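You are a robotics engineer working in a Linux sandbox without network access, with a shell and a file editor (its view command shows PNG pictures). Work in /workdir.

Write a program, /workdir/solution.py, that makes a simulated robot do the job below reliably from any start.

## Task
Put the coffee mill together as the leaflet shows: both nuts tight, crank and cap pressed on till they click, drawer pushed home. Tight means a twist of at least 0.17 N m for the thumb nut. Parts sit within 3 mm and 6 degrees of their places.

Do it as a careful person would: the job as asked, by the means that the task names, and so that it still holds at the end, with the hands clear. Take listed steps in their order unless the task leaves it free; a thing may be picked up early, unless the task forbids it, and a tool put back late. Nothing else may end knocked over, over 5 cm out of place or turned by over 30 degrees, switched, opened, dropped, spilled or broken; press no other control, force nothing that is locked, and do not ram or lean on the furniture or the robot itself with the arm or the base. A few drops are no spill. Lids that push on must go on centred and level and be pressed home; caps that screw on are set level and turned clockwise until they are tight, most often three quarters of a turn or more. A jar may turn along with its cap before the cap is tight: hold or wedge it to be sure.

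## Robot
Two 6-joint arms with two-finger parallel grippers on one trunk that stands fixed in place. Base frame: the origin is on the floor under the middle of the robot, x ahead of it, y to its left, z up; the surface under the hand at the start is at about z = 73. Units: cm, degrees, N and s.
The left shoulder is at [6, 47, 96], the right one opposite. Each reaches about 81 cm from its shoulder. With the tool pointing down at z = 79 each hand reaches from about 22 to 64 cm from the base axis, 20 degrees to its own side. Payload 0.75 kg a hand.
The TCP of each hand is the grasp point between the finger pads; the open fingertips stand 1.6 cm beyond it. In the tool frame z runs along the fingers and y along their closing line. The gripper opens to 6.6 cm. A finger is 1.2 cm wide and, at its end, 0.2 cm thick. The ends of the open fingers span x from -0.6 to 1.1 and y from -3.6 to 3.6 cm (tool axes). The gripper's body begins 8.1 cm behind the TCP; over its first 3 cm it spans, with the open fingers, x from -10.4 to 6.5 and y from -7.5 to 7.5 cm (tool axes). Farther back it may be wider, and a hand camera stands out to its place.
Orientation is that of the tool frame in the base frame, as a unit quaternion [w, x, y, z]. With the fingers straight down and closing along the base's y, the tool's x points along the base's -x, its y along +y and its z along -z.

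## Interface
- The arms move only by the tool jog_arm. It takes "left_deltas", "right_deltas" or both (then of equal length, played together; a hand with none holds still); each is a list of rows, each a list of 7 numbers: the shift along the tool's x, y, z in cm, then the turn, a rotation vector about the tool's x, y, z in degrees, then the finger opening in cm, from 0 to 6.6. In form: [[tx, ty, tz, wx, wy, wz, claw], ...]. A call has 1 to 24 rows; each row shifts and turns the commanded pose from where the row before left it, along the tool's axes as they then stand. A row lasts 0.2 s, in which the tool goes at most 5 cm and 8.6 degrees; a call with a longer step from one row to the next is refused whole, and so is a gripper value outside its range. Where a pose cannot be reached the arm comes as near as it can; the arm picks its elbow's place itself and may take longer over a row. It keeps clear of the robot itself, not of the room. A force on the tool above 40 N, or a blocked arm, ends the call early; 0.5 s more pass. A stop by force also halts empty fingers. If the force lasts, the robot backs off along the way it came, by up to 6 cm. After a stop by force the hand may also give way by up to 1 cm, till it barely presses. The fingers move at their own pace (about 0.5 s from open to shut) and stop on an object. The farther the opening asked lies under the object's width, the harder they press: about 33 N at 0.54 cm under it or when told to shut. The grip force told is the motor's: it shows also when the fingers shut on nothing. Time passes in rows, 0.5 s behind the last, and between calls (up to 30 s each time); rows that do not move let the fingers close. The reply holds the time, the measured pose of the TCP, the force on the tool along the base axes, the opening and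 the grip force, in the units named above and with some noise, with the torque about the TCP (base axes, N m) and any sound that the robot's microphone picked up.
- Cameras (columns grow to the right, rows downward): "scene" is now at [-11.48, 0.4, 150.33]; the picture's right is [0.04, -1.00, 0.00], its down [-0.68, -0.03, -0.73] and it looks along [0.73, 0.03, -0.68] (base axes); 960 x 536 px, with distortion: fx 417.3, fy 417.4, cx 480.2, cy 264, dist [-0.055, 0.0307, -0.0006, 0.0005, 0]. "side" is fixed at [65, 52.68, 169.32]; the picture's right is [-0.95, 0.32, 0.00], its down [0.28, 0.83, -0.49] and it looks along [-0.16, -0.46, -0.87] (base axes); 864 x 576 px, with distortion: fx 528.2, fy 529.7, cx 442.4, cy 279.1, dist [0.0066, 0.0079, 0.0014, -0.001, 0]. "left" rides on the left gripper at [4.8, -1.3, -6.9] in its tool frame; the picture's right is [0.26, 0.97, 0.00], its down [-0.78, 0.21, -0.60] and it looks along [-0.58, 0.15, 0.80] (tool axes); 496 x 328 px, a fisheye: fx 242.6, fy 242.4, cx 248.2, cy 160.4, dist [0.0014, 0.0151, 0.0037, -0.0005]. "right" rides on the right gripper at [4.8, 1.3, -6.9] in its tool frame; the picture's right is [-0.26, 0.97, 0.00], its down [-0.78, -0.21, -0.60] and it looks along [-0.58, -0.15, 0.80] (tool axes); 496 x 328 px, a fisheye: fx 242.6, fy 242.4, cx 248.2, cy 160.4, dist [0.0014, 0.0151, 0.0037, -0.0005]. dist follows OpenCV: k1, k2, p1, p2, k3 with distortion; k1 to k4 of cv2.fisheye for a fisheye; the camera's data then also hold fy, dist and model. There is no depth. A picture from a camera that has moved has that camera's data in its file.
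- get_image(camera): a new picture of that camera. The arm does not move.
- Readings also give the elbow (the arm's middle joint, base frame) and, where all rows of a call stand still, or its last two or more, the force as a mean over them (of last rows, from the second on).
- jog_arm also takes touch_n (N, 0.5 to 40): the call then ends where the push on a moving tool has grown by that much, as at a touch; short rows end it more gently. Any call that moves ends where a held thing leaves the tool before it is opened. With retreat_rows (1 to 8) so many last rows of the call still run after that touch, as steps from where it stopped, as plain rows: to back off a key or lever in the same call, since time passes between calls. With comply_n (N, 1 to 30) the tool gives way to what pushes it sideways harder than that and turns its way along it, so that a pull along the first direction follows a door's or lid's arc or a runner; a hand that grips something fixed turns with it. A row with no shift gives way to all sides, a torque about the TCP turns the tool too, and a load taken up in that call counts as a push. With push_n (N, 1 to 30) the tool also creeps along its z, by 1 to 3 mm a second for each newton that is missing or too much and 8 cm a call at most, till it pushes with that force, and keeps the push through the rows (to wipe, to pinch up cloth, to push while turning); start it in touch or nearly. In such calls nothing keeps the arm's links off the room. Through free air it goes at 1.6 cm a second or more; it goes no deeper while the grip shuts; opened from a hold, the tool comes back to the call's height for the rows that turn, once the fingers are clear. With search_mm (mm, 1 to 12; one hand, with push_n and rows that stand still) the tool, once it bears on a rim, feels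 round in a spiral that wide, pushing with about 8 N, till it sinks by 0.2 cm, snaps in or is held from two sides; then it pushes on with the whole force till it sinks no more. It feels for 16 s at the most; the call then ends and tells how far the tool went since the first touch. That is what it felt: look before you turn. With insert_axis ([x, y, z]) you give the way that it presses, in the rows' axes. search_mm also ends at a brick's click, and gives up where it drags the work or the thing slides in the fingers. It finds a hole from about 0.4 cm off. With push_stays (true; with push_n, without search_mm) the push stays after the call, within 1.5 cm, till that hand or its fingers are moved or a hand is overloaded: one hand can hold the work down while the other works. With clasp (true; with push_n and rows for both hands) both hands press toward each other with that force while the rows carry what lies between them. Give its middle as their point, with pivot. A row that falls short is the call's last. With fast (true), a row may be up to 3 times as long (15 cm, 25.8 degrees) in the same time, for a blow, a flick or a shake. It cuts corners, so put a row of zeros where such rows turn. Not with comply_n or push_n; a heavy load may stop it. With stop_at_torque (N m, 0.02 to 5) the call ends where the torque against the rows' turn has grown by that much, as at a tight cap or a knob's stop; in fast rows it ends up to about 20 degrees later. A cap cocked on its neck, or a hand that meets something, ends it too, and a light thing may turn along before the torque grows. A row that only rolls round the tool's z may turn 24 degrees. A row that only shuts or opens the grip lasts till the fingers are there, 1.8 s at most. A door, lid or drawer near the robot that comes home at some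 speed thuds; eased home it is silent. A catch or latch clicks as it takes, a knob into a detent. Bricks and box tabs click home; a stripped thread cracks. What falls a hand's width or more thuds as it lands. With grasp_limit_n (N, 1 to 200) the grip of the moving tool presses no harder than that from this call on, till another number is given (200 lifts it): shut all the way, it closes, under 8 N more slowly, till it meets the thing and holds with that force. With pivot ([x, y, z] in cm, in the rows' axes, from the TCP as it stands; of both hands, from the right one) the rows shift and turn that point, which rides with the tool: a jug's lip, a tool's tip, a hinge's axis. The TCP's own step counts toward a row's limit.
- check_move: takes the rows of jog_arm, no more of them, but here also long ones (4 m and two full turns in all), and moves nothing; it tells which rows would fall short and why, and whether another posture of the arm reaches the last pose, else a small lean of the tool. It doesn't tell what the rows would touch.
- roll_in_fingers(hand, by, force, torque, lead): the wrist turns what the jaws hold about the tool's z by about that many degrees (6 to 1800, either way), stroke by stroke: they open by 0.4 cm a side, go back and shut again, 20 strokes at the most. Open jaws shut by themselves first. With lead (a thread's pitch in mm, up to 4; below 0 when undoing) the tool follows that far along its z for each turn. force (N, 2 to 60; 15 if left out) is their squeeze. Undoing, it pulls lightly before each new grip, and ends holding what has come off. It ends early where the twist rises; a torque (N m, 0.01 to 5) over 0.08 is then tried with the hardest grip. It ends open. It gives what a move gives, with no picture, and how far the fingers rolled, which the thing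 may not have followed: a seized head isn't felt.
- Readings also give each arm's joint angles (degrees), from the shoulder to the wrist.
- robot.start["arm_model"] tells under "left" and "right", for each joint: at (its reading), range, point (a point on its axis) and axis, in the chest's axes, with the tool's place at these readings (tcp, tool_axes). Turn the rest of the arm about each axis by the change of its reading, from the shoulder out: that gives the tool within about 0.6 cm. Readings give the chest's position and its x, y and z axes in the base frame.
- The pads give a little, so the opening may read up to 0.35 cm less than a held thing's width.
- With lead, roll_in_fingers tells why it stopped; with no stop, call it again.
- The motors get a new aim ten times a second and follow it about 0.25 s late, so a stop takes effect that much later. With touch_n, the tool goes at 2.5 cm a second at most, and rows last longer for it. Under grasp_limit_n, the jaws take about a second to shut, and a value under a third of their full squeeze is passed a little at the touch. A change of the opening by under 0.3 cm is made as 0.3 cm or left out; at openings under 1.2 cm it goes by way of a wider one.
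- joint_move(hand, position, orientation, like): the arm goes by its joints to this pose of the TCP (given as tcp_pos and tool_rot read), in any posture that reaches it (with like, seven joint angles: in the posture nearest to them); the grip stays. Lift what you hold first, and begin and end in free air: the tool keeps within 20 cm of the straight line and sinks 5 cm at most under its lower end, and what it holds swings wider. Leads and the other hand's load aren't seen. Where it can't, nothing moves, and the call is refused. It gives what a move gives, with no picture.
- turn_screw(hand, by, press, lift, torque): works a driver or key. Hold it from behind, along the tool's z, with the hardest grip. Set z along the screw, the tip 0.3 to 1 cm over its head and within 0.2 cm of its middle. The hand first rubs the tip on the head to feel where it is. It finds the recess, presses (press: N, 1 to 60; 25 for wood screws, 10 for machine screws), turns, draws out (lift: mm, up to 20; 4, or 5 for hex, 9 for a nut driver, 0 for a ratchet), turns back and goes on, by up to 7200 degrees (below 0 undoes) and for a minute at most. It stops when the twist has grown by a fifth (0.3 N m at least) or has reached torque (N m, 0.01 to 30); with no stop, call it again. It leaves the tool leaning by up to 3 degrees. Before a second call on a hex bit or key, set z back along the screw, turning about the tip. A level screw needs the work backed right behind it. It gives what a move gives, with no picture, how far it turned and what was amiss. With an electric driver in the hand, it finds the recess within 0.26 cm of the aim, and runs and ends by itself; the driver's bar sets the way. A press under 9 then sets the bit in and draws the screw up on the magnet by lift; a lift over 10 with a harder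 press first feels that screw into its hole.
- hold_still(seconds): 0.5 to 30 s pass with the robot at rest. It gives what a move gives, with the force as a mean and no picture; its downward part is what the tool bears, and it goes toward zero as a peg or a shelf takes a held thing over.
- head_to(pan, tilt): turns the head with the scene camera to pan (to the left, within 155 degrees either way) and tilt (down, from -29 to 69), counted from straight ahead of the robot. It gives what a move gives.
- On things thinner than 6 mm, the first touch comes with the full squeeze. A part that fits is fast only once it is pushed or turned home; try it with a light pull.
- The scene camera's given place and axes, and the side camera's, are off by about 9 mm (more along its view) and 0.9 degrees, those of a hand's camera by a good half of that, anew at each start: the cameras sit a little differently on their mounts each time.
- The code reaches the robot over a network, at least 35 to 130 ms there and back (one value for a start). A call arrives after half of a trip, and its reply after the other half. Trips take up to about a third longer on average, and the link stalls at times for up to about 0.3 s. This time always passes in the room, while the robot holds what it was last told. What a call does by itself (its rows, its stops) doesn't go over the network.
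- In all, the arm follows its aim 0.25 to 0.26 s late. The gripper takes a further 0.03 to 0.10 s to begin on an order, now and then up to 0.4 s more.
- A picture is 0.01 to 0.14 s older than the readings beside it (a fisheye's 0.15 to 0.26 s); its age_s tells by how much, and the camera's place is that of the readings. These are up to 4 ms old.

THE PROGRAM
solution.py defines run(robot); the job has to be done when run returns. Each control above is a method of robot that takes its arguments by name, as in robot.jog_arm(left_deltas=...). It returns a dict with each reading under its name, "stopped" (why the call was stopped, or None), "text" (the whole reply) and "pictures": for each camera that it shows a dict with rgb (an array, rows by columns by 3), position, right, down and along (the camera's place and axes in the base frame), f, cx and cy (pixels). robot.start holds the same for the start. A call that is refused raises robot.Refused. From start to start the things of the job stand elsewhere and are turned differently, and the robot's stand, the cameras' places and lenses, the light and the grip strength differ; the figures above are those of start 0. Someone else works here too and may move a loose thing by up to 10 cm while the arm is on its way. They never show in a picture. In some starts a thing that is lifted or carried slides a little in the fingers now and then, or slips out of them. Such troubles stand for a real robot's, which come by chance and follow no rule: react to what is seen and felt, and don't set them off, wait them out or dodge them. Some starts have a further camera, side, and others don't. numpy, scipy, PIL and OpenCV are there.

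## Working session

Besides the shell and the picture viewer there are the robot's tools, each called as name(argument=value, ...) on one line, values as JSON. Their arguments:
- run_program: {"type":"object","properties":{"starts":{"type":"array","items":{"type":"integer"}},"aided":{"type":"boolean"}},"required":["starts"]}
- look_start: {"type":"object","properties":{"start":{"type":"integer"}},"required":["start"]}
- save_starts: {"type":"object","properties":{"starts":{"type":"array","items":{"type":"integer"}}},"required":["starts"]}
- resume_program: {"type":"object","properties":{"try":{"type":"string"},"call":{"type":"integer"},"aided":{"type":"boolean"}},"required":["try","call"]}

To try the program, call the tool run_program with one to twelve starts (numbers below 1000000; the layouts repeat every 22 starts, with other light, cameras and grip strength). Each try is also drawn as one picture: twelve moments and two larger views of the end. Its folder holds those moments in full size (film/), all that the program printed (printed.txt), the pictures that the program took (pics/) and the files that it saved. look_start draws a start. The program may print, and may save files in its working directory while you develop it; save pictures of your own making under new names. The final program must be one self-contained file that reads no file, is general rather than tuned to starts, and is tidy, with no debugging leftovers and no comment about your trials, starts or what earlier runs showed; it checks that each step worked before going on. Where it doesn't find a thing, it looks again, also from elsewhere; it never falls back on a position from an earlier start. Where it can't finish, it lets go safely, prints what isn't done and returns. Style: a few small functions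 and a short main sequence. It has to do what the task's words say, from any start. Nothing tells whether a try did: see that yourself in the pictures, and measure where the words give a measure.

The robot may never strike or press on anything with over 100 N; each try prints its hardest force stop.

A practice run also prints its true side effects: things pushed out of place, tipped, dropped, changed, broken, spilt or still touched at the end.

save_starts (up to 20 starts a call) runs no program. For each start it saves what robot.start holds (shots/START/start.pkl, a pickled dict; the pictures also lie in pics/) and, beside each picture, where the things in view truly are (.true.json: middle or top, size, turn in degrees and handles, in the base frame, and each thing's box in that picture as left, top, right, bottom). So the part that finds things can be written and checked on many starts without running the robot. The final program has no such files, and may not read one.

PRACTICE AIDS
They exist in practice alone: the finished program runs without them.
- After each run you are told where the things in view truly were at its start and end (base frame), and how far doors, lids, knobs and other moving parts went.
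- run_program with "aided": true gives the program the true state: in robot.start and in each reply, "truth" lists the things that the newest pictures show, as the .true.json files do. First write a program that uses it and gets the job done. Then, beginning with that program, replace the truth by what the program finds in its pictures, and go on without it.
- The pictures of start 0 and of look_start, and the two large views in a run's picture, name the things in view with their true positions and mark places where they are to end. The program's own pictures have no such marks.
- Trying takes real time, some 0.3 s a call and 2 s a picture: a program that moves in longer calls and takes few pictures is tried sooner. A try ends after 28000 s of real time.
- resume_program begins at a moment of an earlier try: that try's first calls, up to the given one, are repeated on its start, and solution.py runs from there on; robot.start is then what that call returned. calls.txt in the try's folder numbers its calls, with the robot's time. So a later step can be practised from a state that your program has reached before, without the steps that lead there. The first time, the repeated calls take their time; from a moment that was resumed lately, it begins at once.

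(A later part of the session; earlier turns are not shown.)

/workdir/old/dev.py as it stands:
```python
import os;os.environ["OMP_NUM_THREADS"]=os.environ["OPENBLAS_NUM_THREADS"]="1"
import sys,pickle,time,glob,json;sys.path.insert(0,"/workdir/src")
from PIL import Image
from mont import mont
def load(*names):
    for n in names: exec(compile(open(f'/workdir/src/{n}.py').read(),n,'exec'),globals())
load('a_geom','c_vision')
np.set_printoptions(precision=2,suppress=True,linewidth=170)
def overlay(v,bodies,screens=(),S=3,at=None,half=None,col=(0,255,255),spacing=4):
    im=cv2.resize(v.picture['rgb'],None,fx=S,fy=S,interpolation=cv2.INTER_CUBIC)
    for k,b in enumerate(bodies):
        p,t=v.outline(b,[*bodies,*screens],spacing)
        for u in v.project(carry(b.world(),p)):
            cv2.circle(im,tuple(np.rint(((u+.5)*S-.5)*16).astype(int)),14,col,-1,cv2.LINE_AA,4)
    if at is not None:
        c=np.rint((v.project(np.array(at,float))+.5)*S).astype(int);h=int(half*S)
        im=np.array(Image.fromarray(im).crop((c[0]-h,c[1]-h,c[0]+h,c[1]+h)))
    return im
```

```bash
cd /workdir && cat src/f_calib.py src/f_find.py
```

```text
# ---------------------------------------------------------------- finding the mill and calibrating against it


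def best_fit(sightings, body, poses, reaches):
    """Fits from each of these poses of body and keeps the best; returns its support."""
    results = []
    for body.pose in poses:
        results.append((fit(sightings, reaches), body.pose))
    body.pose = max(results, key=lambda result: result[0])[1]
    return fit(sightings, (3, 2, 2))


def register(view, mover, bodies, reach):
    """Corrects mover, which is or carries the view's camera, so that the bodies fit the picture."""
    start, eye, guesses = mover.pose, inv(mover.world()) @ view.camera.world(), []
    for x, y, roll in itertools.product((-1, 0, 1), (-1, 0, 1), np.linspace(-1, 1, 5) * reach / 7):
        mover.pose = shift(mover.slack[:3] * [x, y, 0]) @ start @ eye @ spin(Z, roll) @ inv(eye)
        (right, down), score = slide(view, bodies, reach)
        guesses.append((score, mover.pose @ eye @ turn(np.degrees([down, -right, 0]) / view.f) @ inv(eye)))
    guesses.sort(key=lambda guess: -guess[0])
    return best_fit([(view, body) for body in bodies], mover, [pose for _, pose in guesses[:5]], (10, 8, 6, 6, 4, 4))


def recentre(view, body, reach):
    """Shifts a body across the line of sight to where the picture shows it, at most `reach` pixels away."""
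    pixels, _ = slide(view, [body], reach)
    middle = carry(body.world(), body.shape.middle)
    slope = (view.project(middle + 0.1 * np.eye(3)) - view.project(middle)).T / 0.1
    return shift(np.linalg.pinv(slope) @ pixels) @ body.pose


def scene_view(bench, pan=0, tilt=48):
    bench.robot.head_to(pan=pan, tilt=tilt)
    picture = bench.robot.get_image(camera="scene")["pictures"]["scene"]
    return View(picture, Body(None, camera_pose(picture), (0.9, 0.9)), [bench.mill, bench.board])


def find_board(bench):
    """Finds the board, with the box on it, in the head camera's picture."""
    for pan, tilt in ((0, 48), (12, 40), (-12, 55)):
        view, board, guesses = scene_view(bench, pan, tilt), bench.board, []
        height = place(board.pose)[2]
        for x, y in itertools.product((48, 56, 64), range(-24, 25, 8)):
            board.pose = shift([x, y, height])
            pixels, score = slide(view, [bench.mill, board], 22)
            guesses.append((score, shift(view.point_at(view.project(place(board.pose)) + pixels, height))))
        guesses.sort(key=lambda guess: -guess[0])
        view.camera.loosen(None)
        board.loosen((30, 30, 1, 0.5, 0.5, 4))
        support = best_fit([(view, bench.mill), (view, board)], board, [pose for _, pose in guesses[:4]], (8, 6, 4, 3))
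        board.pose = shift([*view.point_at(view.project(place(board.pose)), height)]) @ spin(Z, bearing(board.pose[:, 0]))
        board.loosen(None)
        if support > 0.35:
            return
    raise Trouble("the mill's box was not found")


def calibrate_camera(bench, arm):
    """Finds where the hand's camera sits from how it sees the fingers."""
    camera, sightings = Body(None, arm.mount, (0.7, 0.4)), []
    for claw in (2.0, 5.5):
        arm.grip(claw)
        picture = bench.snap(arm).picture
        fingers = [Body(finger.shape, finger.pose) for finger in arm.fingers]
        view = View(picture, camera, fingers)
        sightings += [(view, finger) for finger in fingers[:2]]
    starts = shift(list(itertools.product((-0.7, 0, 0.7), repeat=3))) @ arm.mount
    best_fit(sightings, camera, starts, (18, 14, 10, 6, 4, 3))
    arm.mount = camera.pose


def adjust_arms(bench, sights, board):
    """Finds the joint offsets, tool offsets and place of the board that explain the sights best."""
    spreads = np.r_[([1.5] * 6 + [0.3] * 3 + [1.2] * 3) * 2, 2.5, 2.5, 0.4, 0.05, 0.05, 1.5]

    def residuals(x):
        step = x * spreads
        for arm, own in zip(bench.arms, step[:24].reshape(2, 12)):
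            arm.bias, arm.tool = own[:6], nudge(TOOL, own[6:])
        bench.board.pose = nudge(board, step[24:])
        misses = [weight @ difference(bench.board.pose @ seen, arm.pose_at(q)) for arm, q, seen, weight in sights]
        return np.concatenate([x] + [miss / (1 + miss @ miss / 12) ** 0.25 for miss in misses])

    residuals(least_squares(residuals, np.zeros(len(spreads)), ftol=1e-3).x)
    for arm in bench.arms:
        arm.note(arm.told)


def calibrate_arms(bench):
    """Each hand looks at the mill from several sides; the joints' readings are then corrected to agree with that."""
    board, sights = bench.board.pose, []
    for arm in bench.arms:
        known = set()
        for viewpoint in 2 * CALIBRATION_VIEWS:
            views = [] if viewpoint in known else bench.look_from_side(arm, *viewpoint)
            hand = arm.hand if sights else arm.hand.loosen((3.2, 3.2, 1.2, 3, 3, 3))    # the head may have misjudged the board
            if views and register(views[0], hand, [bench.mill, bench.board], 42 if len(known) < 2 else 20) > 0.4:
                weight = np.linalg.cholesky(inv(arm.hand.spread + np.diag(np.repeat([0.05, 0.15], 3) ** 2))).T
                sights.append((arm, arm.q, inv(bench.board.pose) @ arm.hand.pose, weight))
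                adjust_arms(bench, sights, board)
                known.add(viewpoint)
        if len(known) < 4:
            raise Trouble(f"the {arm.side} camera did not make out the mill")
        arm.doubt = (0.12, 0.3)
        bench.park(arm)


def get_ready(bench):
    """Finds the mill and calibrates both cameras and both arms."""
    for arm in bench.arms:
        bench.park(arm)
    find_board(bench)
    for arm in bench.arms:
        calibrate_camera(bench, arm)
    with bench.keeping_high():
        calibrate_arms(bench)


CALIBRATION_VIEWS = [((-2, 0, 5), 30, 45, 28), ((-6, 0, 3), 0, 55, 26), ((0, 14, 2), 60, 55, 30), ((-3, 22, 0), 20, 60, 32),
                     ((-3, 0, 7), 45, 65, 18), ((-3, 0, 7), 10, 35, 20), ((0, 0, 7), 75, 40, 18), ((-3, 0, 7), 45, 25, 18)]


# ---------------------------------------------------------------- finding the parts

PAINTS = {"": ((-0.3, 0, 0), (0.6, 0.25, 0.25)),                # mean and spread of the tones, against the board's
          "board": ((-0.03, 0, 0), (0.17, 0.04, 0.047)), "table": ((-0.06, -0.24, -0.29), (0.22, 0.06, 0.05)),
          "brass": ((-0.41, 0.1, 0.55), (0.3, 0.1, 0.2)), "iron": ((-0.8, -0.07, -0.22), (0.3, 0.08, 0.12)),
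          "red": ((-0.86, 0.55, 0.2), (0.36, 0.2, 0.11)), "walnut": ((-0.73, 0.1, 0.04), (0.3, 0.08, 0.1)),
          "wood": ((-0.28, 0.04, 0.03), (0.28, 0.06, 0.08)), "steel": ((-0.23, -0.05, -0.15), (0.33, 0.1, 0.14))}
MEANS, SPREADS = np.float32(list(PAINTS.values())).transpose(1, 0, 2)
WORST = np.float32([-0.15 if paint in ("wood", "steel") else -1 for paint in PAINTS])    # these two may look like the ground
SLANTS = np.radians(np.arange(0, 180, 22.5, dtype=np.float32))
DIRECTIONS = unit(np.array([v for v in itertools.product(range(-2, 3), repeat=3) if max(np.abs(v)) == 2]))
EDGE_POINTS, FACE_POINTS = 36, 24
SURVEY_VIEWS = [((-12, 32, 0), 40, 70, 34), ((6, 34, 0), 10, 65, 34), ((8, 10, 0), 70, 65, 32), ((-14, 8, 0), 50, 70, 34)]


def paints_of(*bodies):
    return np.array([list(PAINTS).index(solid.paint) for body in bodies for solid in body.shape.solids])


def evenly(mask, count):
    found = np.flatnonzero(mask)
    return found[((np.arange(count) + 0.5) * len(found) / count).astype(int)]


@functools.cache
def templates(kind):
    """The part as seen from each of DIRECTIONS: points on its edges, next to those and on its faces; paints; length; area."""
    rows, shape, step = [], kind.shape, kind.shape.radius / 14
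    grid = np.mgrid[-14:15, -14:15].reshape(2, -1).T * step
    for direction in DIRECTIONS:
        eye = shape.middle + 25 * direction + 0.01
        points, tangents, shown = shape.edges(eye, step)
        shown[shown] = shape.hits(eye, points[shown] - eye).min(0) > 0.995
        rays = shape.middle - eye + grid @ np.linalg.svd(direction[None])[2][1:]
        hits = shape.hits(eye, rays)
        met = hits.min(0) < np.inf
        edge, face = evenly(shown, EDGE_POINTS), evenly(met, FACE_POINTS)
        rows.append((np.r_[points[edge], points[edge] + 0.1 * tangents[edge], eye + rays[face] * hits.min(0)[face, None]],
                     paints_of(kind)[hits.argmin(0)[face]], shown.sum() * step, met.sum() * step ** 2))
    return [np.array(column) for column in zip(*rows)]


def paint_odds(colour, expected):
    """For each pixel and paint, from -1 to 1: whether that paint explains the pixel better than the expected one."""
    ground = np.isin(expected, (1, 2))
    colour = colour - (np.median((colour - MEANS[expected])[ground], 0) if ground.any() else 0)
    odds = -3 * np.log1p((((colour[:, :, None] - MEANS) / SPREADS) ** 2).sum(-1) / 3) - np.log(SPREADS).sum(1)
    rival = np.maximum(np.take_along_axis(odds, expected[..., None], 2), odds.max(2, keepdims=True) - 3)
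    return np.maximum(np.tanh((odds - rival) / 2), WORST)


def edge_odds(colour):
    """For each pixel and slant, from 0 to 1: how clearly an edge runs there."""
    across, down = [cv2.Sobel(colour, -1, *order, scale=0.125) for order in ((1, 0), (0, 1))]
    a, b, c = (across ** 2).sum(-1), (across * down).sum(-1), (down ** 2).sum(-1)
    clarity = (a + c) / (0.5 * (a + c + cv2.dilate(a + c, np.ones((3, 3)))) + 0.035 ** 2)
    return clarity[..., None] * (0.5 + 0.5 * np.cos(2 * SLANTS - np.arctan2(-2 * b, c - a)[..., None])) ** 5


class Clues:
    """The edges and paints in a view that the known bodies do not explain."""

    def __init__(self, view, known):
        grid, colour = np.stack(np.meshgrid(*[np.arange(0.5, n, 2) for n in view.size]), -1), tones(view.rgb)
        self.view, self.rays, self.depth = view, view.rays(grid), 999.0 * view.covers(grid)
        expected = np.zeros(self.depth.shape, int)
        for body in known:
            for paint, depth in zip(paints_of(body), self.depths(body)):
                self.depth, expected = np.minimum(depth, self.depth), np.where(depth < self.depth, paint, expected)
        fresh = np.float32(expected > 0)
        for body in [body for body in known if body.shape is not SURROUNDS and paints_of(body).any()]:
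            column, row = ((view.project(carry(body.world(), view.outline(body, 2)[0])) + 0.5) // 2).astype(int).T
            fresh[row, column] = 0
        fresh = cv2.erode(fresh, np.ones((3, 3)))[..., None]
        paints = paint_odds(cv2.resize(colour, grid.shape[1::-1], interpolation=cv2.INTER_AREA), expected)
        self.paints = np.float16(paints * (0.3 + 0.7 * fresh))
        fresh = cv2.resize(fresh, colour.shape[1::-1])[..., None]
        edges = edge_odds(colour) * fresh
        self.edges = {blur: np.float16(cv2.dilate(edges, np.ones((blur, blur))) - 0.3 * fresh) for blur in (3, 5)}

    def depths(self, body):
        T = body.world()
        return body.shape.hits(carry(inv(T), self.view.eye()), self.rays @ T[:3, :3]).reshape(-1, *self.depth.shape)

    def explain(self, body):
        """Takes what shows this body out of account."""
        covered = np.uint8(self.depths(body).min(0) < self.depth + 1)
        self.depth[cv2.dilate(covered, np.ones((3, 3))) > 0] = 0

    def cells(self, points):
        """The pixels of points, their rows and columns, and whether they show."""
        pixels = self.view.project(points)
        column, row = np.moveaxis(np.clip(pixels + 0.5, 0, self.view.size - 1).astype(int), -1, 0)
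        return pixels, row, column, norm(points - self.view.eye(), axis=-1) < self.depth[row // 2, column // 2] + 0.7

    def weigh(self, kind, poses, blur=3):
        """For each pose of a part: how much speaks for it here, and how much could."""
        middles, found = carry(poses, kind.shape.middle[None])[:, 0], np.zeros((2, len(poses)))
        live = self.view.covers(self.view.project(middles), -10)
        poses, rays = poses[live], self.view.eye() - middles[live]
        which = ((rays[:, None] @ poses[:, :3, :3])[:, 0] @ DIRECTIONS.T).argmax(1)
        points, paints, length, area = [column[which] for column in templates(kind)]
        pixels, row, column, shown = self.cells(carry(poses, points))
        edge, ahead, face = slice(EDGE_POINTS), slice(EDGE_POINTS, 2 * EDGE_POINTS), slice(2 * EDGE_POINTS, None)
        slant = np.rint(bearing(pixels[:, ahead] - pixels[:, edge]) / 22.5).astype(int) % 8
        edges = self.edges[blur][row[:, edge], column[:, edge], slant] * shown[:, edge]
        faces = self.paints[row[:, face] // 2, column[:, face] // 2, paints] * shown[:, face]
        found[:, live] = (length * edges.mean(1) + area * faces.mean(1),
                          0.7 * length * shown[:, edge].mean(1) + area * shown[:, face].mean(1))
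        return found


def merit(clues, kind, poses, blur=3):
    batches = np.array_split(poses, len(poses) // 1000 + 1)
    score, most = np.hstack([sum(clue.weigh(kind, batch, blur) for clue in clues) for batch in batches])
    return score / (most + 1) ** 0.5


def likeness(clues, part):
    """The share of the possible evidence that the clues give for the part; below 0 where they speak against it."""
    score, most = sum(clue.weigh(part.kind, part.world()[None])[:, 0] for clue in clues)
    return score / (most + 5)


def ground(bench, points):
    """The height of the table, the board or the box under points of the board's frame."""
    x, y, (box_x, box_y, _) = points[..., 0], points[..., 1], np.float32(place(bench.mill.pose))
    on_board = (x > BOARD_X[0]) & (x < BOARD_X[1]) & (y > BOARD_Y[0]) & (y < BOARD_Y[1])
    return np.where(np.maximum(np.abs(x - box_x), np.abs(y - box_y)) < 5.5, BOX_TOP, np.where(on_board, BOARD_TOP, TABLE))


def settle(bench, kind, guesses):
    """Poses for rows of x, y, yaw, rest and two leans: the part lies on what is under it, or leans on the board's rim."""
    x, y, yaw, rest, lean, heel = guesses.T
    beyond = np.array([x - BOARD_X[1], y - BOARD_Y[1], BOARD_X[0] - x, BOARD_Y[0] - y])
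    rim = np.array([Y, -X, -Y, X])[beyond.argmax(0)]
    leaning = (lean > 0) & (beyond.max(0) > -2) & (beyond.max(0) < kind.shape.radius)
    poses = turn(leaning[:, None] * (lean[:, None] * rim + heel[:, None] * np.cross(Z, rim)))
    poses = shift(np.c_[x, y, 0 * x]) @ poses @ spin(Z, yaw) @ np.array(kind.rests)[rest.astype(int)] @ shift(-kind.shape.middle)
    skin = carry(np.float32(poses), np.float32(kind.skin))
    return bench.board.pose @ shift(np.outer((ground(bench, skin) - skin[..., 2]).max(1), Z)) @ poses


def suspects(bench, kind, clues):
    """Places in the board's frame, drawn by how much the views show there that may be a part of this kind."""
    spots = np.mgrid[-30:20:0.6, -50:50:0.6, 0.7:1].reshape(3, -1).T
    spots[:, 2] += ground(bench, spots)
    votes, count = 0, 0.5
    for clue in clues:
        _, row, column, shown = clue.cells(carry(bench.board.pose, spots))
        votes += shown * (clue.edges[5][row, column].max(1) + 0.5 * clue.paints[row // 2, column // 2][:, paints_of(kind)].max(1))
        count += shown
    weights = np.maximum(votes / count - 0.15, 1e-4)
    return bench.random.choice(spots[:, :2], int(1500 * kind.shape.radius), p=weights / weights.sum())


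def recognise(bench, kind, clues, spots):
    """The likeliest poses of a part of this kind with its middle near one of the spots, the best first."""
    draw, count = bench.random, len(spots)
    guesses = np.c_[spots, draw.uniform(0, 360, count), draw.integers(len(kind.rests), size=count),
                    draw.uniform(-45, 45, count) / max(1, kind.shape.radius / 3), draw.normal(0, 5, count)]
    guesses = guesses[np.argsort(-merit(clues, kind, settle(bench, kind, guesses), 5))]
    guesses = guesses[np.sort(np.unique(guesses[:, :4] // [3, 3, 60, 1], axis=0, return_index=True)[1])]
    for blur, keep, step in ((5, 60, 0.5), (5, 36, 0.35), (5, 24, 0.3), (3, 18, 0.2), (3, 14, 0.15), (3, 12, 0.1)):
        changes = draw.normal(0, step, (30, 6)) * [1, 1, 50 / kind.shape.radius, 0, 20, 20] * np.sign(np.arange(30))[:, None]
        trials = guesses[:keep, None] + changes
        merits = merit(clues, kind, settle(bench, kind, trials.reshape(-1, 6)), blur).reshape(len(trials), -1)
        guesses = trials[np.arange(len(trials)), merits.argmax(1)][np.argsort(-merits.max(1))]
    return settle(bench, kind, guesses)


def gather(bench, views, unknown):
    """The clues in these views, in which the unknown parts hide nothing."""
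    for view in views:
        view.screens = [body for body in view.screens if body not in unknown]
    return [Clues(view, view.screens + bench.furniture) for view in views]


def on_the_mill(bench, part):
    """Poses of a part that has got to its seat, or nearly; none unless it is its turn."""
    poses = bench.mill.world() @ shift(np.outer(part.kind.proud + np.array([0, 0.5, 1]), part.kind.way)) @ part.goal
    return poses if part is bench.loose()[0] else poses[:0]


def place_parts(bench, clues, parts):
    """Gives each part the pose that the clues speak for most; the surest part first takes its clues from the others."""
    def search(part):
        poses = np.r_[recognise(bench, part.kind, clues, suspects(bench, part.kind, clues))[:1], part.pose[None], on_the_mill(bench, part)]
        merits = merit(clues, part.kind, poses)
        part.pose = poses[merits.argmax()]
        return merits.max()

    offers = {part: search(part) for part in parts}
    while offers:
        part = max(offers, key=offers.get)
        if merit(clues, part.kind, part.pose[None])[0] < offers[part] - 0.3:
            offers[part] = search(part)
            continue
        del offers[part]
        for clue in clues:
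            clue.explain(part)


def survey(bench):
    """Looks the whole bench over, with the head and with both hands, and finds all loose parts."""
    views = []
    with bench.keeping_high():
        for arm in bench.arms:
            bench.park(bench.other(arm))
            arm.grip(WIDE_OPEN)
            for point, azimuth, elevation, distance in SURVEY_VIEWS:
                views += bench.look_from_side(arm, point, azimuth + bench.random.uniform(-15, 15), elevation, distance)
        views.append(overview(bench))
    for view in views[:-1]:
        fit([(view, bench.mill), (view, bench.board)], (4, 3, 2))
    place_parts(bench, gather(bench, views, bench.loose()), bench.loose())


def follow_mill(bench, view):
    """Sees in the head's view where the board and the box have slid to."""
    board, mill, box = bench.board, bench.mill, bench.mill.world()
    fit([(view, board.loosen((1, 1, 0.01, 0.01, 0.01, 1)))], (6, 4, 3, 2))
    board.loosen(None)
    mill.pose = start = inv(board.pose) @ box
    middle, guesses = carry(box, 5 * Z), []
    for yaw in range(-24, 25, 6):
        mill.pose = start @ spin(Z, yaw)
        pixels, score = slide(view, [mill], 45)
        guesses.append((score, inv(board.pose) @ shift(view.point_at(view.project(middle) + pixels, middle[2]) - middle) @ mill.world()))
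    guesses.sort(key=lambda guess: -guess[0])
    mill.pose = start
    best_fit([(view, mill.loosen((9, 9, 0.01, 0.01, 0.01, 20)))], mill, [start] + [pose for _, pose in guesses[:3]], (6, 4, 3, 2))
    mill.loosen(None)


def overview(bench):
    """The head's view of the bench, with both hands out of the way. The first one corrects the head's camera."""
    for arm in bench.arms:
        bench.park(arm)
    view = scene_view(bench)
    if bench.head is None:
        register(view, view.camera, [bench.mill, bench.board], 30)
        bench.head = view.camera.loosen(None)
    view.camera, view.screens = bench.head, view.screens + bench.seated()
    follow_mill(bench, view)
    return view


def look_closely(bench, part):
    """Views of the part from two sides."""
    arm = min(bench.arms, key=lambda arm: norm(arm.shoulder - part.centre()))
    arm.grip(WIDE_OPEN)
    toward, views = bearing(part.centre() - arm.shoulder) + bench.random.uniform(-10, 10), []
    for aside, elevation in ((-40, 55), (40, 50)):
        views += bench.look(arm, part.centre(), toward + aside, elevation, 11 + part.shape.radius)
    if not views:
        raise Trouble(f"no camera can get near the {part.kind.name}")
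    return views


def identify(bench, part, views):
    """Fits the part's likeliest poses near its last one to the views. If the best is good, keeps it and says so."""
    clues, kind, poses = gather(bench, views, [part]), part.kind, []
    spots = carry(inv(bench.board.pose), part.centre())[:2] + bench.random.normal(0, 0.6, (int(600 * kind.shape.radius), 2))
    for pose in recognise(bench, kind, clues, spots):
        if all(norm(turn_of(pose @ kind.turns @ inv(other)), axis=1).min() > 12 for other in poses):
            poses.append(pose)
    poses += [part.pose] + [pose for pose in on_the_mill(bench, part) if norm(place(pose) - place(part.pose)) < 3]
    best = max([Part(kind, pose).loosen((0.5, 8)) for pose in poses],
               key=lambda trial: fit([(view, trial) for view in views], (7, 5, 4, 3, 2, 2)) + likeness(clues, trial))
    fair = 0.38 if WORST[paints_of(kind)].max() > -1 else 0.5
    if fit([(view, best.loosen((0.3, 4))) for view in views], (3, 2, 2)) < fair or likeness(clues, best) < fair - 0.23:
        return False
    skin = carry(inv(bench.board.pose) @ best.pose, kind.skin)
    afloat = (skin[:, 2] - ground(bench, skin)).min()
    part.pose, part.views = shift(-afloat * Z * (abs(afloat) < 0.6)) @ best.pose, views
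    return True


def lookalikes(bench, part):
    """The loose parts of other kinds that may be taken for this one from afar."""
    return [other for other in bench.loose() if other.kind is not part.kind
            and paints_of(other)[0] == paints_of(part)[0] and abs(other.shape.radius - part.shape.radius) < 1]


def locate(bench, part):
    """Finds out just how the part lies; looks the bench over anew where anything is not where it was."""
    for attempt in range(4):
        clues = gather(bench, [overview(bench)], bench.loose())
        if attempt or any(likeness(clues, other) < -0.1 for other in bench.loose()):
            survey(bench)
        for other in [part] + lookalikes(bench, part):
            part.pose, other.pose = other.pose, part.pose
            with contextlib.suppress(Trouble):
                if identify(bench, part, look_closely(bench, part)):
                    return
            part.pose, other.pose = other.pose, part.pose
    raise Trouble(f"the {part.kind.name} was not found")
```

```bash
cd /workdir && cat src/a_geom.py src/c_vision.py; cat ed.py lg.sh
```

```text
import contextlib
import functools
import itertools

import cv2
import numpy as np
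from scipy.optimize import least_squares
from scipy.sparse.csgraph import shortest_path
from scipy.spatial import ConvexHull
from scipy.spatial.distance import cdist
from scipy.spatial.transform import Rotation

# ---------------------------------------------------------------- poses (4 x 4 matrices; cm and degrees)

X, Y, Z = np.eye(3)
inv, norm = np.linalg.inv, np.linalg.norm


def unit(v):
    return v / (norm(v, axis=-1, keepdims=True) + 1e-12)


def wrap(angle):
    return (angle + 180) % 360 - 180


def bearing(v):
    return np.degrees(np.arctan2(v[..., 1], v[..., 0]))


def angle_between(a, b):
    return np.degrees(np.arccos(np.clip((unit(a) * unit(b)).sum(-1), -1, 1)))


def shift(v):
    v = np.asarray(v, float)
    T = np.tile(np.eye(4), v.shape[:-1] + (1, 1))
    T[..., :3, 3] = v
    return T


def turn(vector):
    """The pose that turns by this rotation vector."""
    vector = np.asarray(vector, float)
    T = shift(np.zeros_like(vector))
    T[..., :3, :3] = Rotation.from_rotvec(vector.reshape(-1, 3), degrees=True).as_matrix().reshape(T.shape[:-2] + (3, 3))
    return T


def spin(axis, angle):
    return turn(np.multiply.outer(angle, axis))


def turn_of(T):
    vector = Rotation.from_matrix(T[..., :3, :3].reshape(-1, 3, 3)).as_rotvec(degrees=True)
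    return vector.reshape(T.shape[:-2] + (3,))


def place(T):
    return T[..., :3, 3]


def axis_z(T):
    return T[..., :3, 2]


def carry(T, points):
    return points @ np.swapaxes(T[..., :3, :3], -1, -2) + (T[:3, 3] if T.ndim == 2 else T[..., None, :3, 3])


def nudge(T, step):
    """T shifted by step[:3] and turned about its own origin by step[3:], both along the outer axes."""
    return shift(place(T) + step[..., :3]) @ turn(step[..., 3:]) @ shift(-place(T)) @ T


def difference(goal, T):
    """The step by which nudge takes T to goal."""
    return np.concatenate([place(goal) - place(T), turn_of(goal @ inv(T))], -1)


def aim(azimuth, tilt, roll=0.0):
    """The turn of a tool that points down, leans by tilt toward azimuth and is rolled about itself."""
    return spin(Z, azimuth) @ spin(Y, 180 - np.asarray(tilt, float)) @ spin(Z, roll)


# ---------------------------------------------------------------- solids


class Lathe:
    """A solid of revolution about its z; the (r, z) outline runs counter-clockwise."""

    def __init__(self, paint, outline, at=np.eye(4)):
        self.paint, self.at, self.back = paint, at, inv(at)
        self.a = np.array(outline, float)
        self.d = np.roll(self.a, -1, 0) - self.a
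        self.d[self.d[:, 1] == 0, 1] = 2e-3
        self.n = unit(self.d[:, ::-1] * [1, -1])
        self.wall = self.a[:, 0] + self.d[:, 0] / 2 > 0
        around = spin(Z, np.arange(0, 360, 15.0))[:, :3, 0]
        self.corners = np.concatenate([r * around + z * Z for r, z in self.a])

    def edges(self, eye, step):
        """Points, tangents and validity of the creases and contours that face the eye."""
        parts = []
        for i, (r, z) in enumerate(self.a):
            if r > 0:
                phi = np.linspace(0, 2 * np.pi, max(8, int(2 * np.pi * r / step)), endpoint=False)
                out = np.stack([np.cos(phi), np.sin(phi), 0 * phi], 1)
                p = r * out + z * Z
                front = [((n[0] * out + n[1] * Z) * (eye - p)).sum(1) > 0 for n in self.n[[i - 1, i]]]
                sharp = self.n[i - 1] @ self.n[i] < 0.75
                parts.append((p, np.cross(Z, out), (front[0] ^ front[1]) | (front[0] & sharp)))
            if self.wall[i] and self.n[i, 0] > 0.2:
                cosine = (self.n[i] @ (r, z - eye[2])) / (self.n[i, 0] * np.hypot(*eye[:2]) + 1e-9)
                count = max(1, int(norm(self.d[i]) / step + 0.5))
                rz = self.a[i] + self.d[i] * ((np.arange(count) + 0.5) / count)[:, None]
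                for sign in (-1, 1):
                    phi = np.arctan2(eye[1], eye[0]) + sign * np.arccos(np.clip(cosine, -1, 1))
                    plane = np.array([[np.cos(phi), np.sin(phi), 0], Z])
                    parts.append((rz @ plane, np.tile(unit(self.d[i]) @ plane, (count, 1)), np.full(count, abs(cosine) < 1)))
        return [np.concatenate(column) for column in zip(*parts)]

    def hit(self, eye, rays):
        """The multiple of each ray at which it first meets the solid."""
        (r, z), (dr, dz) = self.a[self.wall].T, self.d[self.wall].T
        u, v = r * dz + dr * (eye[2] - z), dr * rays[:, 2:]
        a = dz ** 2 * (rays[:, :2] ** 2).sum(1, keepdims=True) - v * v
        b = dz ** 2 * (rays[:, :2] @ eye[:2])[:, None] - u * v
        with np.errstate(invalid="ignore", divide="ignore"):
            root = np.sqrt(b * b - a * (dz ** 2 * (eye[:2] @ eye[:2]) - u * u))
            t = np.stack([(root - b) / a, (-root - b) / a])
            along = (eye[2] + t * rays[:, 2:] - z) / dz
            return np.where((t > 0) & (along >= 0) & (along <= 1), t, np.inf).min((0, 2))

    def distance(self, points):
        """Signed distance from the solid."""
        r = np.hypot(points[:, 0], points[:, 1])[:, None] - self.a[self.wall, 0]
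        z = points[:, 2:] - self.a[self.wall, 1]
        dr, dz = self.d[self.wall].T
        along = np.clip((r * dr + z * dz) / (dr * dr + dz * dz), 0, 1)
        inside = (((z < 0) != (z < dz)) & (r < dr * z / dz)).sum(1) % 2
        return np.sqrt(((r - along * dr) ** 2 + (z - along * dz) ** 2).min(1)) * (1 - 2 * inside)


class Hull:
    """The convex solid round some corners."""

    def __init__(self, paint, corners, at=np.eye(4)):
        self.paint, self.at, self.back, self.corners = paint, at, inv(at), np.array(corners, float)
        hull = ConvexHull(self.corners)
        self.planes = np.unique(hull.equations.round(6), axis=0)
        self.lines = []
        for i, (face, others) in enumerate(zip(hull.simplices, hull.neighbors)):
            for k, j in enumerate(others):
                normals = hull.equations[[i, j], :3]
                if i < j and normals[0] @ normals[1] < 0.9999:
                    self.lines.append((*self.corners[np.delete(face, k)], normals))

    def edges(self, eye, step):
        parts = []
        for a, b, normals in self.lines:
            count = max(1, int(norm(b - a) / step))
            front = normals @ (eye - a) > 0
            shown = front[0] != front[1] or (front[0] and normals[0] @ normals[1] < 0.75)
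            parts.append((a + np.outer((np.arange(count) + 0.5) / count, b - a), np.tile(unit(b - a), (count, 1)), np.full(count, shown)))
        return [np.concatenate(column) for column in zip(*parts)]

    def hit(self, eye, rays):
        slope = rays @ self.planes[:, :3].T + 1e-12
        t = -(self.planes[:, :3] @ eye + self.planes[:, 3]) / slope
        enter, leave = np.where(slope < 0, t, -np.inf).max(1), np.where(slope > 0, t, np.inf).min(1)
        return np.where((enter < leave) & (enter > 0), enter, np.inf)

    def distance(self, points):
        return (points @ self.planes[:, :3].T + self.planes[:, 3]).max(1)


def block(paint, xs, ys, zs, at=np.eye(4)):
    return Hull(paint, list(itertools.product(xs, ys, zs)), at)


class Shape:
    """Solids that move as one; all arguments and results are in the shape's own frame."""

    def __init__(self, *solids):
        self.solids = solids
        self.corners = np.concatenate([carry(s.at, s.corners) for s in solids])
        self.middle = (self.corners.min(0) + self.corners.max(0)) / 2
        self.radius = norm(self.corners - self.middle, axis=1).max()

    def edges(self, eye, step):
        parts = [(s, *s.edges(carry(s.back, eye), step)) for s in self.solids]
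        return [np.concatenate(column) for column in zip(*[(carry(s.at, p), t @ s.at[:3, :3].T, ok) for s, p, t, ok in parts])]

    def hits(self, eye, rays):
        """For each solid, the multiple of each ray at which it is met."""
        found = np.full((len(self.solids), len(rays)), np.inf)
        near = norm(np.cross(unit(rays), self.middle - eye), axis=1) < self.radius
        if near.any():
            found[:, near] = [s.hit(carry(s.back, eye), rays[near] @ s.at[:3, :3]) for s in self.solids]
        return found

    def distance(self, points):
        return np.min([s.distance(carry(s.back, points)) for s in self.solids], 0)


# ---------------------------------------------------------------- fitting shapes to pictures


class Body:
    """A pose, perhaps with a shape and riding on a parent. fit may move it by about `slack` (6 spreads)."""

    def __init__(self, shape, pose, slack=None, parent=None):
        self.shape, self.pose, self.parent = shape, pose, parent
        self.loosen(slack)

    def loosen(self, slack):
        self.anchor, self.slack = self.pose, None if slack is None else np.repeat(np.array(slack, float), 6 // len(slack))
        return self

    def chain(self):
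        return [self] + (self.parent.chain() if self.parent else [])

    def world(self):
        return self.parent.world() @ self.pose if self.parent else self.pose


def tones(rgb):
    """Brightness, redness and yellowness, on a scale on which light and shade shift only the first."""
    return np.log(rgb + 25) @ np.float32([[0.35, 1.0, 0.5], [0.45, -1.0, 0.5], [0.2, 0, -1.0]])


def camera_pose(picture):
    T = shift(picture["position"])
    T[:3, :3] = Rotation.from_matrix(np.stack([picture[k] for k in ("right", "down", "along")], 1)).as_matrix()
    return T


class View:
    """A picture, the body of the camera that took it and the bodies that may hide others in it."""

    def __init__(self, picture, camera, screens=()):
        self.picture, self.camera, self.screens = picture, camera, list(screens)
        self.f, self.fisheye = picture["f"], picture["model"] == "fisheye"
        self.rgb = cv2.GaussianBlur(picture["rgb"].astype(np.float32), (0, 0), 0.7)
        self.size = np.array(self.rgb.shape[1::-1])

    def eye(self):
        return place(self.camera.world())

    def project(self, points):
        x, y, z = np.moveaxis(carry(inv(self.camera.world()), points), -1, 0)
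        k, p = self.picture["dist"], self.picture
        if self.fisheye:
            r = np.hypot(x, y) + 1e-9
            theta = np.arctan2(r, z)
            scale = theta * np.polyval([*k[3::-1], 1], np.minimum(theta, 1.5) ** 2) / r
            u, v = x * scale, y * scale
        else:
            x, y = x / np.maximum(z, 1), y / np.maximum(z, 1)
            r2 = x * x + y * y
            scale = np.polyval([k[4], k[1], k[0], 1], r2)
            u = x * scale + 2 * k[2] * x * y + k[3] * (r2 + 2 * x * x)
            v = y * scale + 2 * k[3] * x * y + k[2] * (r2 + 2 * y * y)
        return np.stack([p["f"] * u + p["cx"], p["fy"] * v + p["cy"]], -1)

    def rays(self, pixels):
        p = self.picture
        matrix = np.array([[p["f"], 0, p["cx"]], [0, p["fy"], p["cy"]], [0, 0, 1]])
        undistort = cv2.fisheye.undistortPoints if self.fisheye else cv2.undistortPoints
        flat = undistort(np.reshape(pixels, (-1, 1, 2)).astype(float), matrix, np.array(p["dist"], float))[:, 0]
        return unit(np.c_[flat, np.ones(len(flat))]) @ self.camera.world()[:3, :3].T

    def point_at(self, pixel, height):
        """The point at this height that shows at this pixel."""
        ray = self.rays(pixel)[0]
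        return self.eye() + ray * (height - self.eye()[2]) / min(ray[2], -0.05)

    def covers(self, pixels, margin=4):
        inside = ((pixels > margin) & (pixels < self.size - 1 - margin)).all(-1)
        return inside & (norm(pixels - self.size / 2, axis=-1) < 258 - margin) if self.fisheye else inside

    def sample(self, image, pixels):
        rows = pixels.reshape(len(pixels), -1, 2).astype(np.float32)
        found = cv2.remap(image, rows, None, cv2.INTER_LINEAR, borderMode=cv2.BORDER_REPLICATE)
        return found.reshape(pixels.shape[:-1] + image.shape[2:])

    def unhidden(self, points, bodies):
        rays, clear = points - self.eye(), np.ones(len(points), bool)
        limit = 1 - 0.12 / norm(rays, axis=1)
        for body in bodies:
            T = body.world()
            clear &= body.shape.hits(carry(inv(T), self.eye()), rays @ T[:3, :3]).min(0) > limit
        return clear

    def outline(self, body, spacing=4):
        """The body's edge points that this view should show, with their tangents, in the body's frame."""
        T = body.world()
        eye = carry(inv(T), self.eye())
        points, tangents, ok = body.shape.edges(eye, spacing * max(8, norm(eye - body.shape.middle)) / self.f)
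        ok &= self.covers(self.project(carry(T, points)))
        points, tangents = points[ok], tangents[ok]
        ok = self.unhidden(carry(T, points), {body, *self.screens})
        return points[ok], tangents[ok]

    def trace(self, body, points, tangents):
        """Pixels and unit normals of edge points."""
        pixels = self.project(carry(body.world(), points))
        along = unit(self.project(carry(body.world(), points + 0.01 * tangents)) - pixels)
        return pixels, along[:, ::-1] * [1, -1]

    def contrast(self, pixels, normals, reach):
        """Offsets along the normals in half pixels, and how sharply the tones and the plain values change there."""
        offsets = np.arange(-2 * reach - 2, 2 * reach + 3) / 2
        line = pixels[:, None] + offsets[:, None] * normals[:, None]
        rgb = sum(self.sample(self.rgb, line + s * normals[:, None, ::-1] * [1, -1]) for s in (-1.3, 0, 1.3)) / 3
        return offsets[2:-2], *[norm(c[:, 3:-1] - c[:, 1:-3], axis=2) * self.covers(line[:, 2:-2], 2) for c in (tones(rgb), rgb)]

    def nearest_edges(self, pixels, normals, reach):
        """How far along its normal each pixel's best edge lies, and how clear that edge is (0 to 1)."""
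        offsets, change, plain = self.contrast(pixels, normals, reach)
        left, mid, right, change = plain[:, :-2], plain[:, 1:-1], plain[:, 2:], change[:, 1:-1]
        clarity = np.where((mid > left) & (mid >= right), change ** 2 / (change ** 2 + 0.04 ** 2), 0)
        best = (clarity * change ** 0.25 * np.exp(-(offsets[1:-1] / reach) ** 2)).argmax(1)[:, None]
        left, mid, right, clarity = [np.take_along_axis(a, best, 1)[:, 0] for a in (left, mid, right, clarity)]
        return offsets[1 + best[:, 0]] + 0.25 * np.clip((right - left) / (2 * mid - left - right + 1e-6), -1, 1), clarity


def edge_rows(view, body, points, tangents, free, reach):
    """Derivatives, offsets and clarity of one body's edge points in one view."""
    pixels, normals = view.trace(body, points, tangents)
    offsets, clarity = view.nearest_edges(pixels, normals, reach)
    points = carry(body.world(), points)
    slope = ((view.project(points + 0.01 * np.eye(3)[:, None]) - pixels) * normals).sum(-1).T / 0.01
    rows = np.zeros((len(points), len(free), 6))
    for i, node in enumerate(free):
        sign = (node in body.chain()) - (node in view.camera.chain())
        if sign:
            axes = node.parent.world()[:3, :3] if node.parent else np.eye(3)
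            rows[:, i] = sign * np.hstack([slope @ axes, np.radians(np.cross(points - place(node.world()), slope)) @ axes])
    return rows.reshape(len(points), -1), offsets, clarity


def fit(sightings, reaches=(8, 6, 4, 3, 2, 2)):
    """Moves all loose bodies and cameras of the (view, body) pairs until the bodies' edges lie on the pictures' edges.

    Each body gets `support`, the share of its edge `points` that were found; each loose one `spread`, its covariance.
    """
    sightings = list(sightings)
    free = list(dict.fromkeys(n for v, b in sightings for n in b.chain() + v.camera.chain() if n.slack is not None))
    prior = np.ravel([n.slack for n in free]) ** -2.0
    marks = {body: [] for _, body in sightings}
    for turn_no, reach in enumerate(reaches):
        if turn_no % 2 == 0:
            outlines = [o for o in [(v, b, *v.outline(b)) for v, b in sightings] if len(o[2])]
        if not outlines:
            break
        found = [edge_rows(*o, free, reach) for o in outlines]
        rows, offsets, clarity = [np.concatenate(column) for column in zip(*found)]
        clarity = clarity * np.concatenate([np.full(len(o[2]), min(1, 120 / len(o[2]))) for o in outlines])
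        pull = prior * np.concatenate([difference(n.anchor, n.pose) for n in free])
        step = np.zeros(len(prior))
        for scale in (reach, reach / 2, reach / 4, reach / 4):
            weighted = rows.T * (clarity / (1 + ((offsets - rows @ step) / scale) ** 2) / (0.5 * reach) ** 2)
            information = weighted @ rows + np.diag(prior)
            step = np.linalg.solve(information, weighted @ offsets + pull)
        for i, node in enumerate(free):
            node.pose = nudge(node.pose, step[6 * i:6 * i + 6])
            node.spread = inv(information)[6 * i:6 * i + 6, 6 * i:6 * i + 6]
    for k, outline in enumerate(outlines):
        rows, offsets, clarity = found[k]
        marks[outline[1]].extend(clarity * np.exp(-(offsets - rows @ step) ** 2))
    for body, mark in marks.items():
        body.points, body.support = len(mark), sum(mark) / (len(mark) + 8)
    return sum(map(sum, marks.values())) / (sum(map(len, marks.values())) + 8)


def slide(view, bodies, reach):
    """The shift in pixels that lays the bodies' outline best on the picture's edges, and the mean clarity there."""
    traces = [view.trace(b, *view.outline(b, 6)) for b in bodies]
    pixels, normals = [np.concatenate(column) for column in zip(*traces)]
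    if not len(pixels):
        return np.zeros(2), 0.0
    offsets, change, _ = view.contrast(pixels, normals, int(1.5 * reach) + 1)
    clarity = cv2.GaussianBlur(change ** 2 / (change ** 2 + 0.06 ** 2), (9, 1), 0)
    grid = np.mgrid[-reach:reach + 1, -reach:reach + 1].reshape(2, -1).T
    score = np.take_along_axis(clarity, np.rint(2 * (normals @ grid.T - offsets[0])).astype(int), 1).mean(0)
    best = (score * (1 - 0.1 * (grid ** 2).sum(1) / reach ** 2)).argmax()
    return grid[best], score[best]
def sub(f,a,b,n=1):
    f='/workdir/src/'+f;s=open(f).read();assert s.count(a)>=1,(f,a);open(f,'w').write(s.replace(a,b) if n==0 else s.replace(a,b,n))
def cut(f,a,z,b):
    "replaces from a up to (not including) z"
    f='/workdir/src/'+f;s=open(f).read();i=s.index(a);j=s.index(z,i+1) if z else len(s);open(f,'w').write(s[:i]+b+s[j:])
#!/bin/bash
# lg.sh run pattern-from [n]
grep -v "jog\|followed\|study" runs/$1/log.txt | grep -v '^  File\|^    [a-z~^]\|^     *[~^]' | sed -n "/$2/,\$p" | cut -c1-${4:-205} | head -${3:-40}
```

```bash
cd /workdir && grep -h -B12 "not on its stud\|box is not where" runs/041_start80/log.txt | grep -v "jog\|followed" | cut -c1-200 | tail -20; grep -h "nut z" runs/041_start*/log.txt | sed 's/.*sup \([0-9.]*\) .*box \([0-9.]*\) .*/\1 \2/' | python3 -c "
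import sys,numpy as np
a=np.loadtxt(sys.stdin);print(len(a));print(np.percentile(a,[0,1,2,5,10,25,50],axis=0))"; grep -h "measure" runs/041_start*/log.txt | sed 's/.*sup \([0-9.]*\) box \([0-9.]*\) .*/\1 \2/' | python3 -c "
import sys,numpy as np
a=np.loadtxt(sys.stdin);print(len(a));print(np.percentile(a,[0,1,2,5,10,25,50],axis=0))"; cat dev.py
```

```text
 888 1633  108   stroke 3 0 -0.0 0.13 3.38
 890 1637  108   stroke 3 0 -0.0 0.21 3.38
 892 1641  108   stroke 3 0 -0.0 0.23 3.39
 893 1642  108   nut z 0.20 sup 0.20 true [ 4.4 -4.4  8.8] tilt 0 yaw 69.0 err [ 0.05 -0.    0.19] box 0.48 mill [-0.07 -0.16 -3.39]
 893 1642  108 TROUBLE in screw_down the thumb nut is not on its stud
 893 1642  108 TROUBLE in assemble the thumb nut is not on its stud
--
 979 1769  111   stroke 4 0 -0.0 0.24 3.42
 981 1774  111   stroke 4 0 -0.0 0.18 3.42
 983 1778  111   stroke 4 0 -0.0 0.22 3.42
 984 1779  112   nut z 0.13 sup 0.21 true [ 4.4 -4.4  8.8] tilt 0 yaw 63.0 err [ 0.08 -0.07  0.12] box 0.35 mill [-0.22 -0.43 -2.81]
 984 1779  112 TROUBLE in screw_down the thumb nut is not on its stud
 984 1779  112 TROUBLE in assemble the thumb nut is not on its stud
409
[[0.2    0.31  ]
 [0.6308 0.48  ]
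 [0.6516 0.49  ]
 [0.68   0.5   ]
 [0.69   0.5   ]
 [0.72   0.54  ]
 [0.74   0.59  ]]
import os;os.environ["OMP_NUM_THREADS"]=os.environ["OPENBLAS_NUM_THREADS"]="1"
import sys,pickle,time,glob,json
from PIL import Image
from mont import mont
for _f in sorted(glob.glob('/workdir/src/[a-g]_*.py')): exec(compile(open(_f).read(),_f,'exec'),globals())
np.set_printoptions(precision=2,suppress=True,linewidth=170)
exec(open('/workdir/src/y_tools.py').read(),globals())
class Fake:
    def __init__(s,n): s.start=pickle.load(open(f'/workdir/shots/{n}/start.pkl','rb'))
def truth_of(n):
    seen={}
    for f in sorted(glob.glob(f'/workdir/shots/{n}/pics/*.true.json')):
        for t in json.load(open(f))['things']: seen[(t['name'],tuple(t['centre']))]=t
    return list(seen.values())
def load(n):
    D=pickle.load(open(f'/workdir/data/{n}.pkl','rb'));b=Bench(Fake(n));b.board.pose=D['bench']['board'];V=[]
    for a,d in zip(b.arms,D['bench']['arms']): a.__dict__.update(d)
    for r in D['views']:
        p=dict(r['picture']);p['rgb']=cv2.imdecode(np.frombuffer(p['rgb'],np.uint8),1)
        if r['side']:
            arm=b.arms[r['side']=='right'];o=b.other(arm);arm.gap,o.gap=r['told'][1],r['told'][3];arm.note(r['told'][0]);o.note(r['told'][2])
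            v=View(p,Body(None,arm.mount,parent=arm.hand),b.things()+arm.fingers+o.fingers+[Body(PALM,o.hand.pose)])
        else:
            v=View(p,Body(None,r['camera'],(0.9,0.9)),b.things());register(v,v.camera,b.things(),20);v.camera.loosen(None)
        v.r=r;v.tag=r['tag'];V.append(v)
    b.D=b.board.pose@inv(D['F']);b.F=D['F'];b.truth=D['truth']
    return b,V
import re
def pictures_of(run):
    calls=[l.split() for l in open(f'/workdir/runs/{run}/calls.txt')];nos=[int(c[0]) for c in calls if c[-1]=='get_image']
    fs=sorted([f for f in glob.glob(f'/workdir/runs/{run}/pics/*.png') if not os.path.basename(f).startswith('000')],key=lambda f:int(os.path.basename(f).split('_')[0]))
    return dict(zip(nos[len(nos)-len(fs):],fs))
def read_picture(f):
    p=json.load(open(f[:-3]+'json'));p['rgb']=np.array(Image.open(f).convert('RGB'));return p
def bench_at(run,k):
    D=pickle.load(open(f'/workdir/runs/{run}/ck_{k}.pkl','rb'));s=D['bench'];b=Bench(Fake(0));b.mill.pose=s['mill'];b.board.pose=s['board']
    for a,d in zip(b.arms,s['arms']): a.__dict__.update(d);a.note(a.told)
    for p,(p.pose,p.seat) in zip(b.parts,s['parts']):
        if p.seat is not None:p.parent=b.mill
    b.truth=D['truth'];return b
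def views_at(b,files,gaps):
    ps=[(b.arms['right' in os.path.basename(f)],read_picture(f)) for f in files]
    for (a,p),g in zip(ps,gaps): a.gap=g;a.note(camera_pose(p)@inv(a.given_mount))
    return [View(p,Body(None,a.mount,parent=a.hand),b.things()+a.fingers+b.other(a).fingers+[Body(PALM,b.other(a).hand.pose)]) for a,p in ps]
def numbers(s): return np.array(s.split(),float)Traceback (most recent call last):
  File "<string>", line 3, in <module>
    a=np.loadtxt(sys.stdin);print(len(a));print(np.percentile(a,[0,1,2,5,10,25,50],axis=0))
    arr = _read(fname, dtype=dtype, comment=comment, delimiter=delimiter,
                converters=converters, skiplines=skiprows, usecols=usecols,
                unpack=unpack, ndmin=ndmin, encoding=encoding,
                max_rows=max_rows, quote=quotechar)
    arr = _load_from_filelike(
        data, delimiter=delimiter, comment=comment, quote=quote,
    ...<3 lines>...
        encoding=encoding, filelike=filelike,
        byte_converters=byte_converters)
ValueError: the number of columns changed from 2 to 67 at row 20; use `usecols` to select a subset and avoid this error
```

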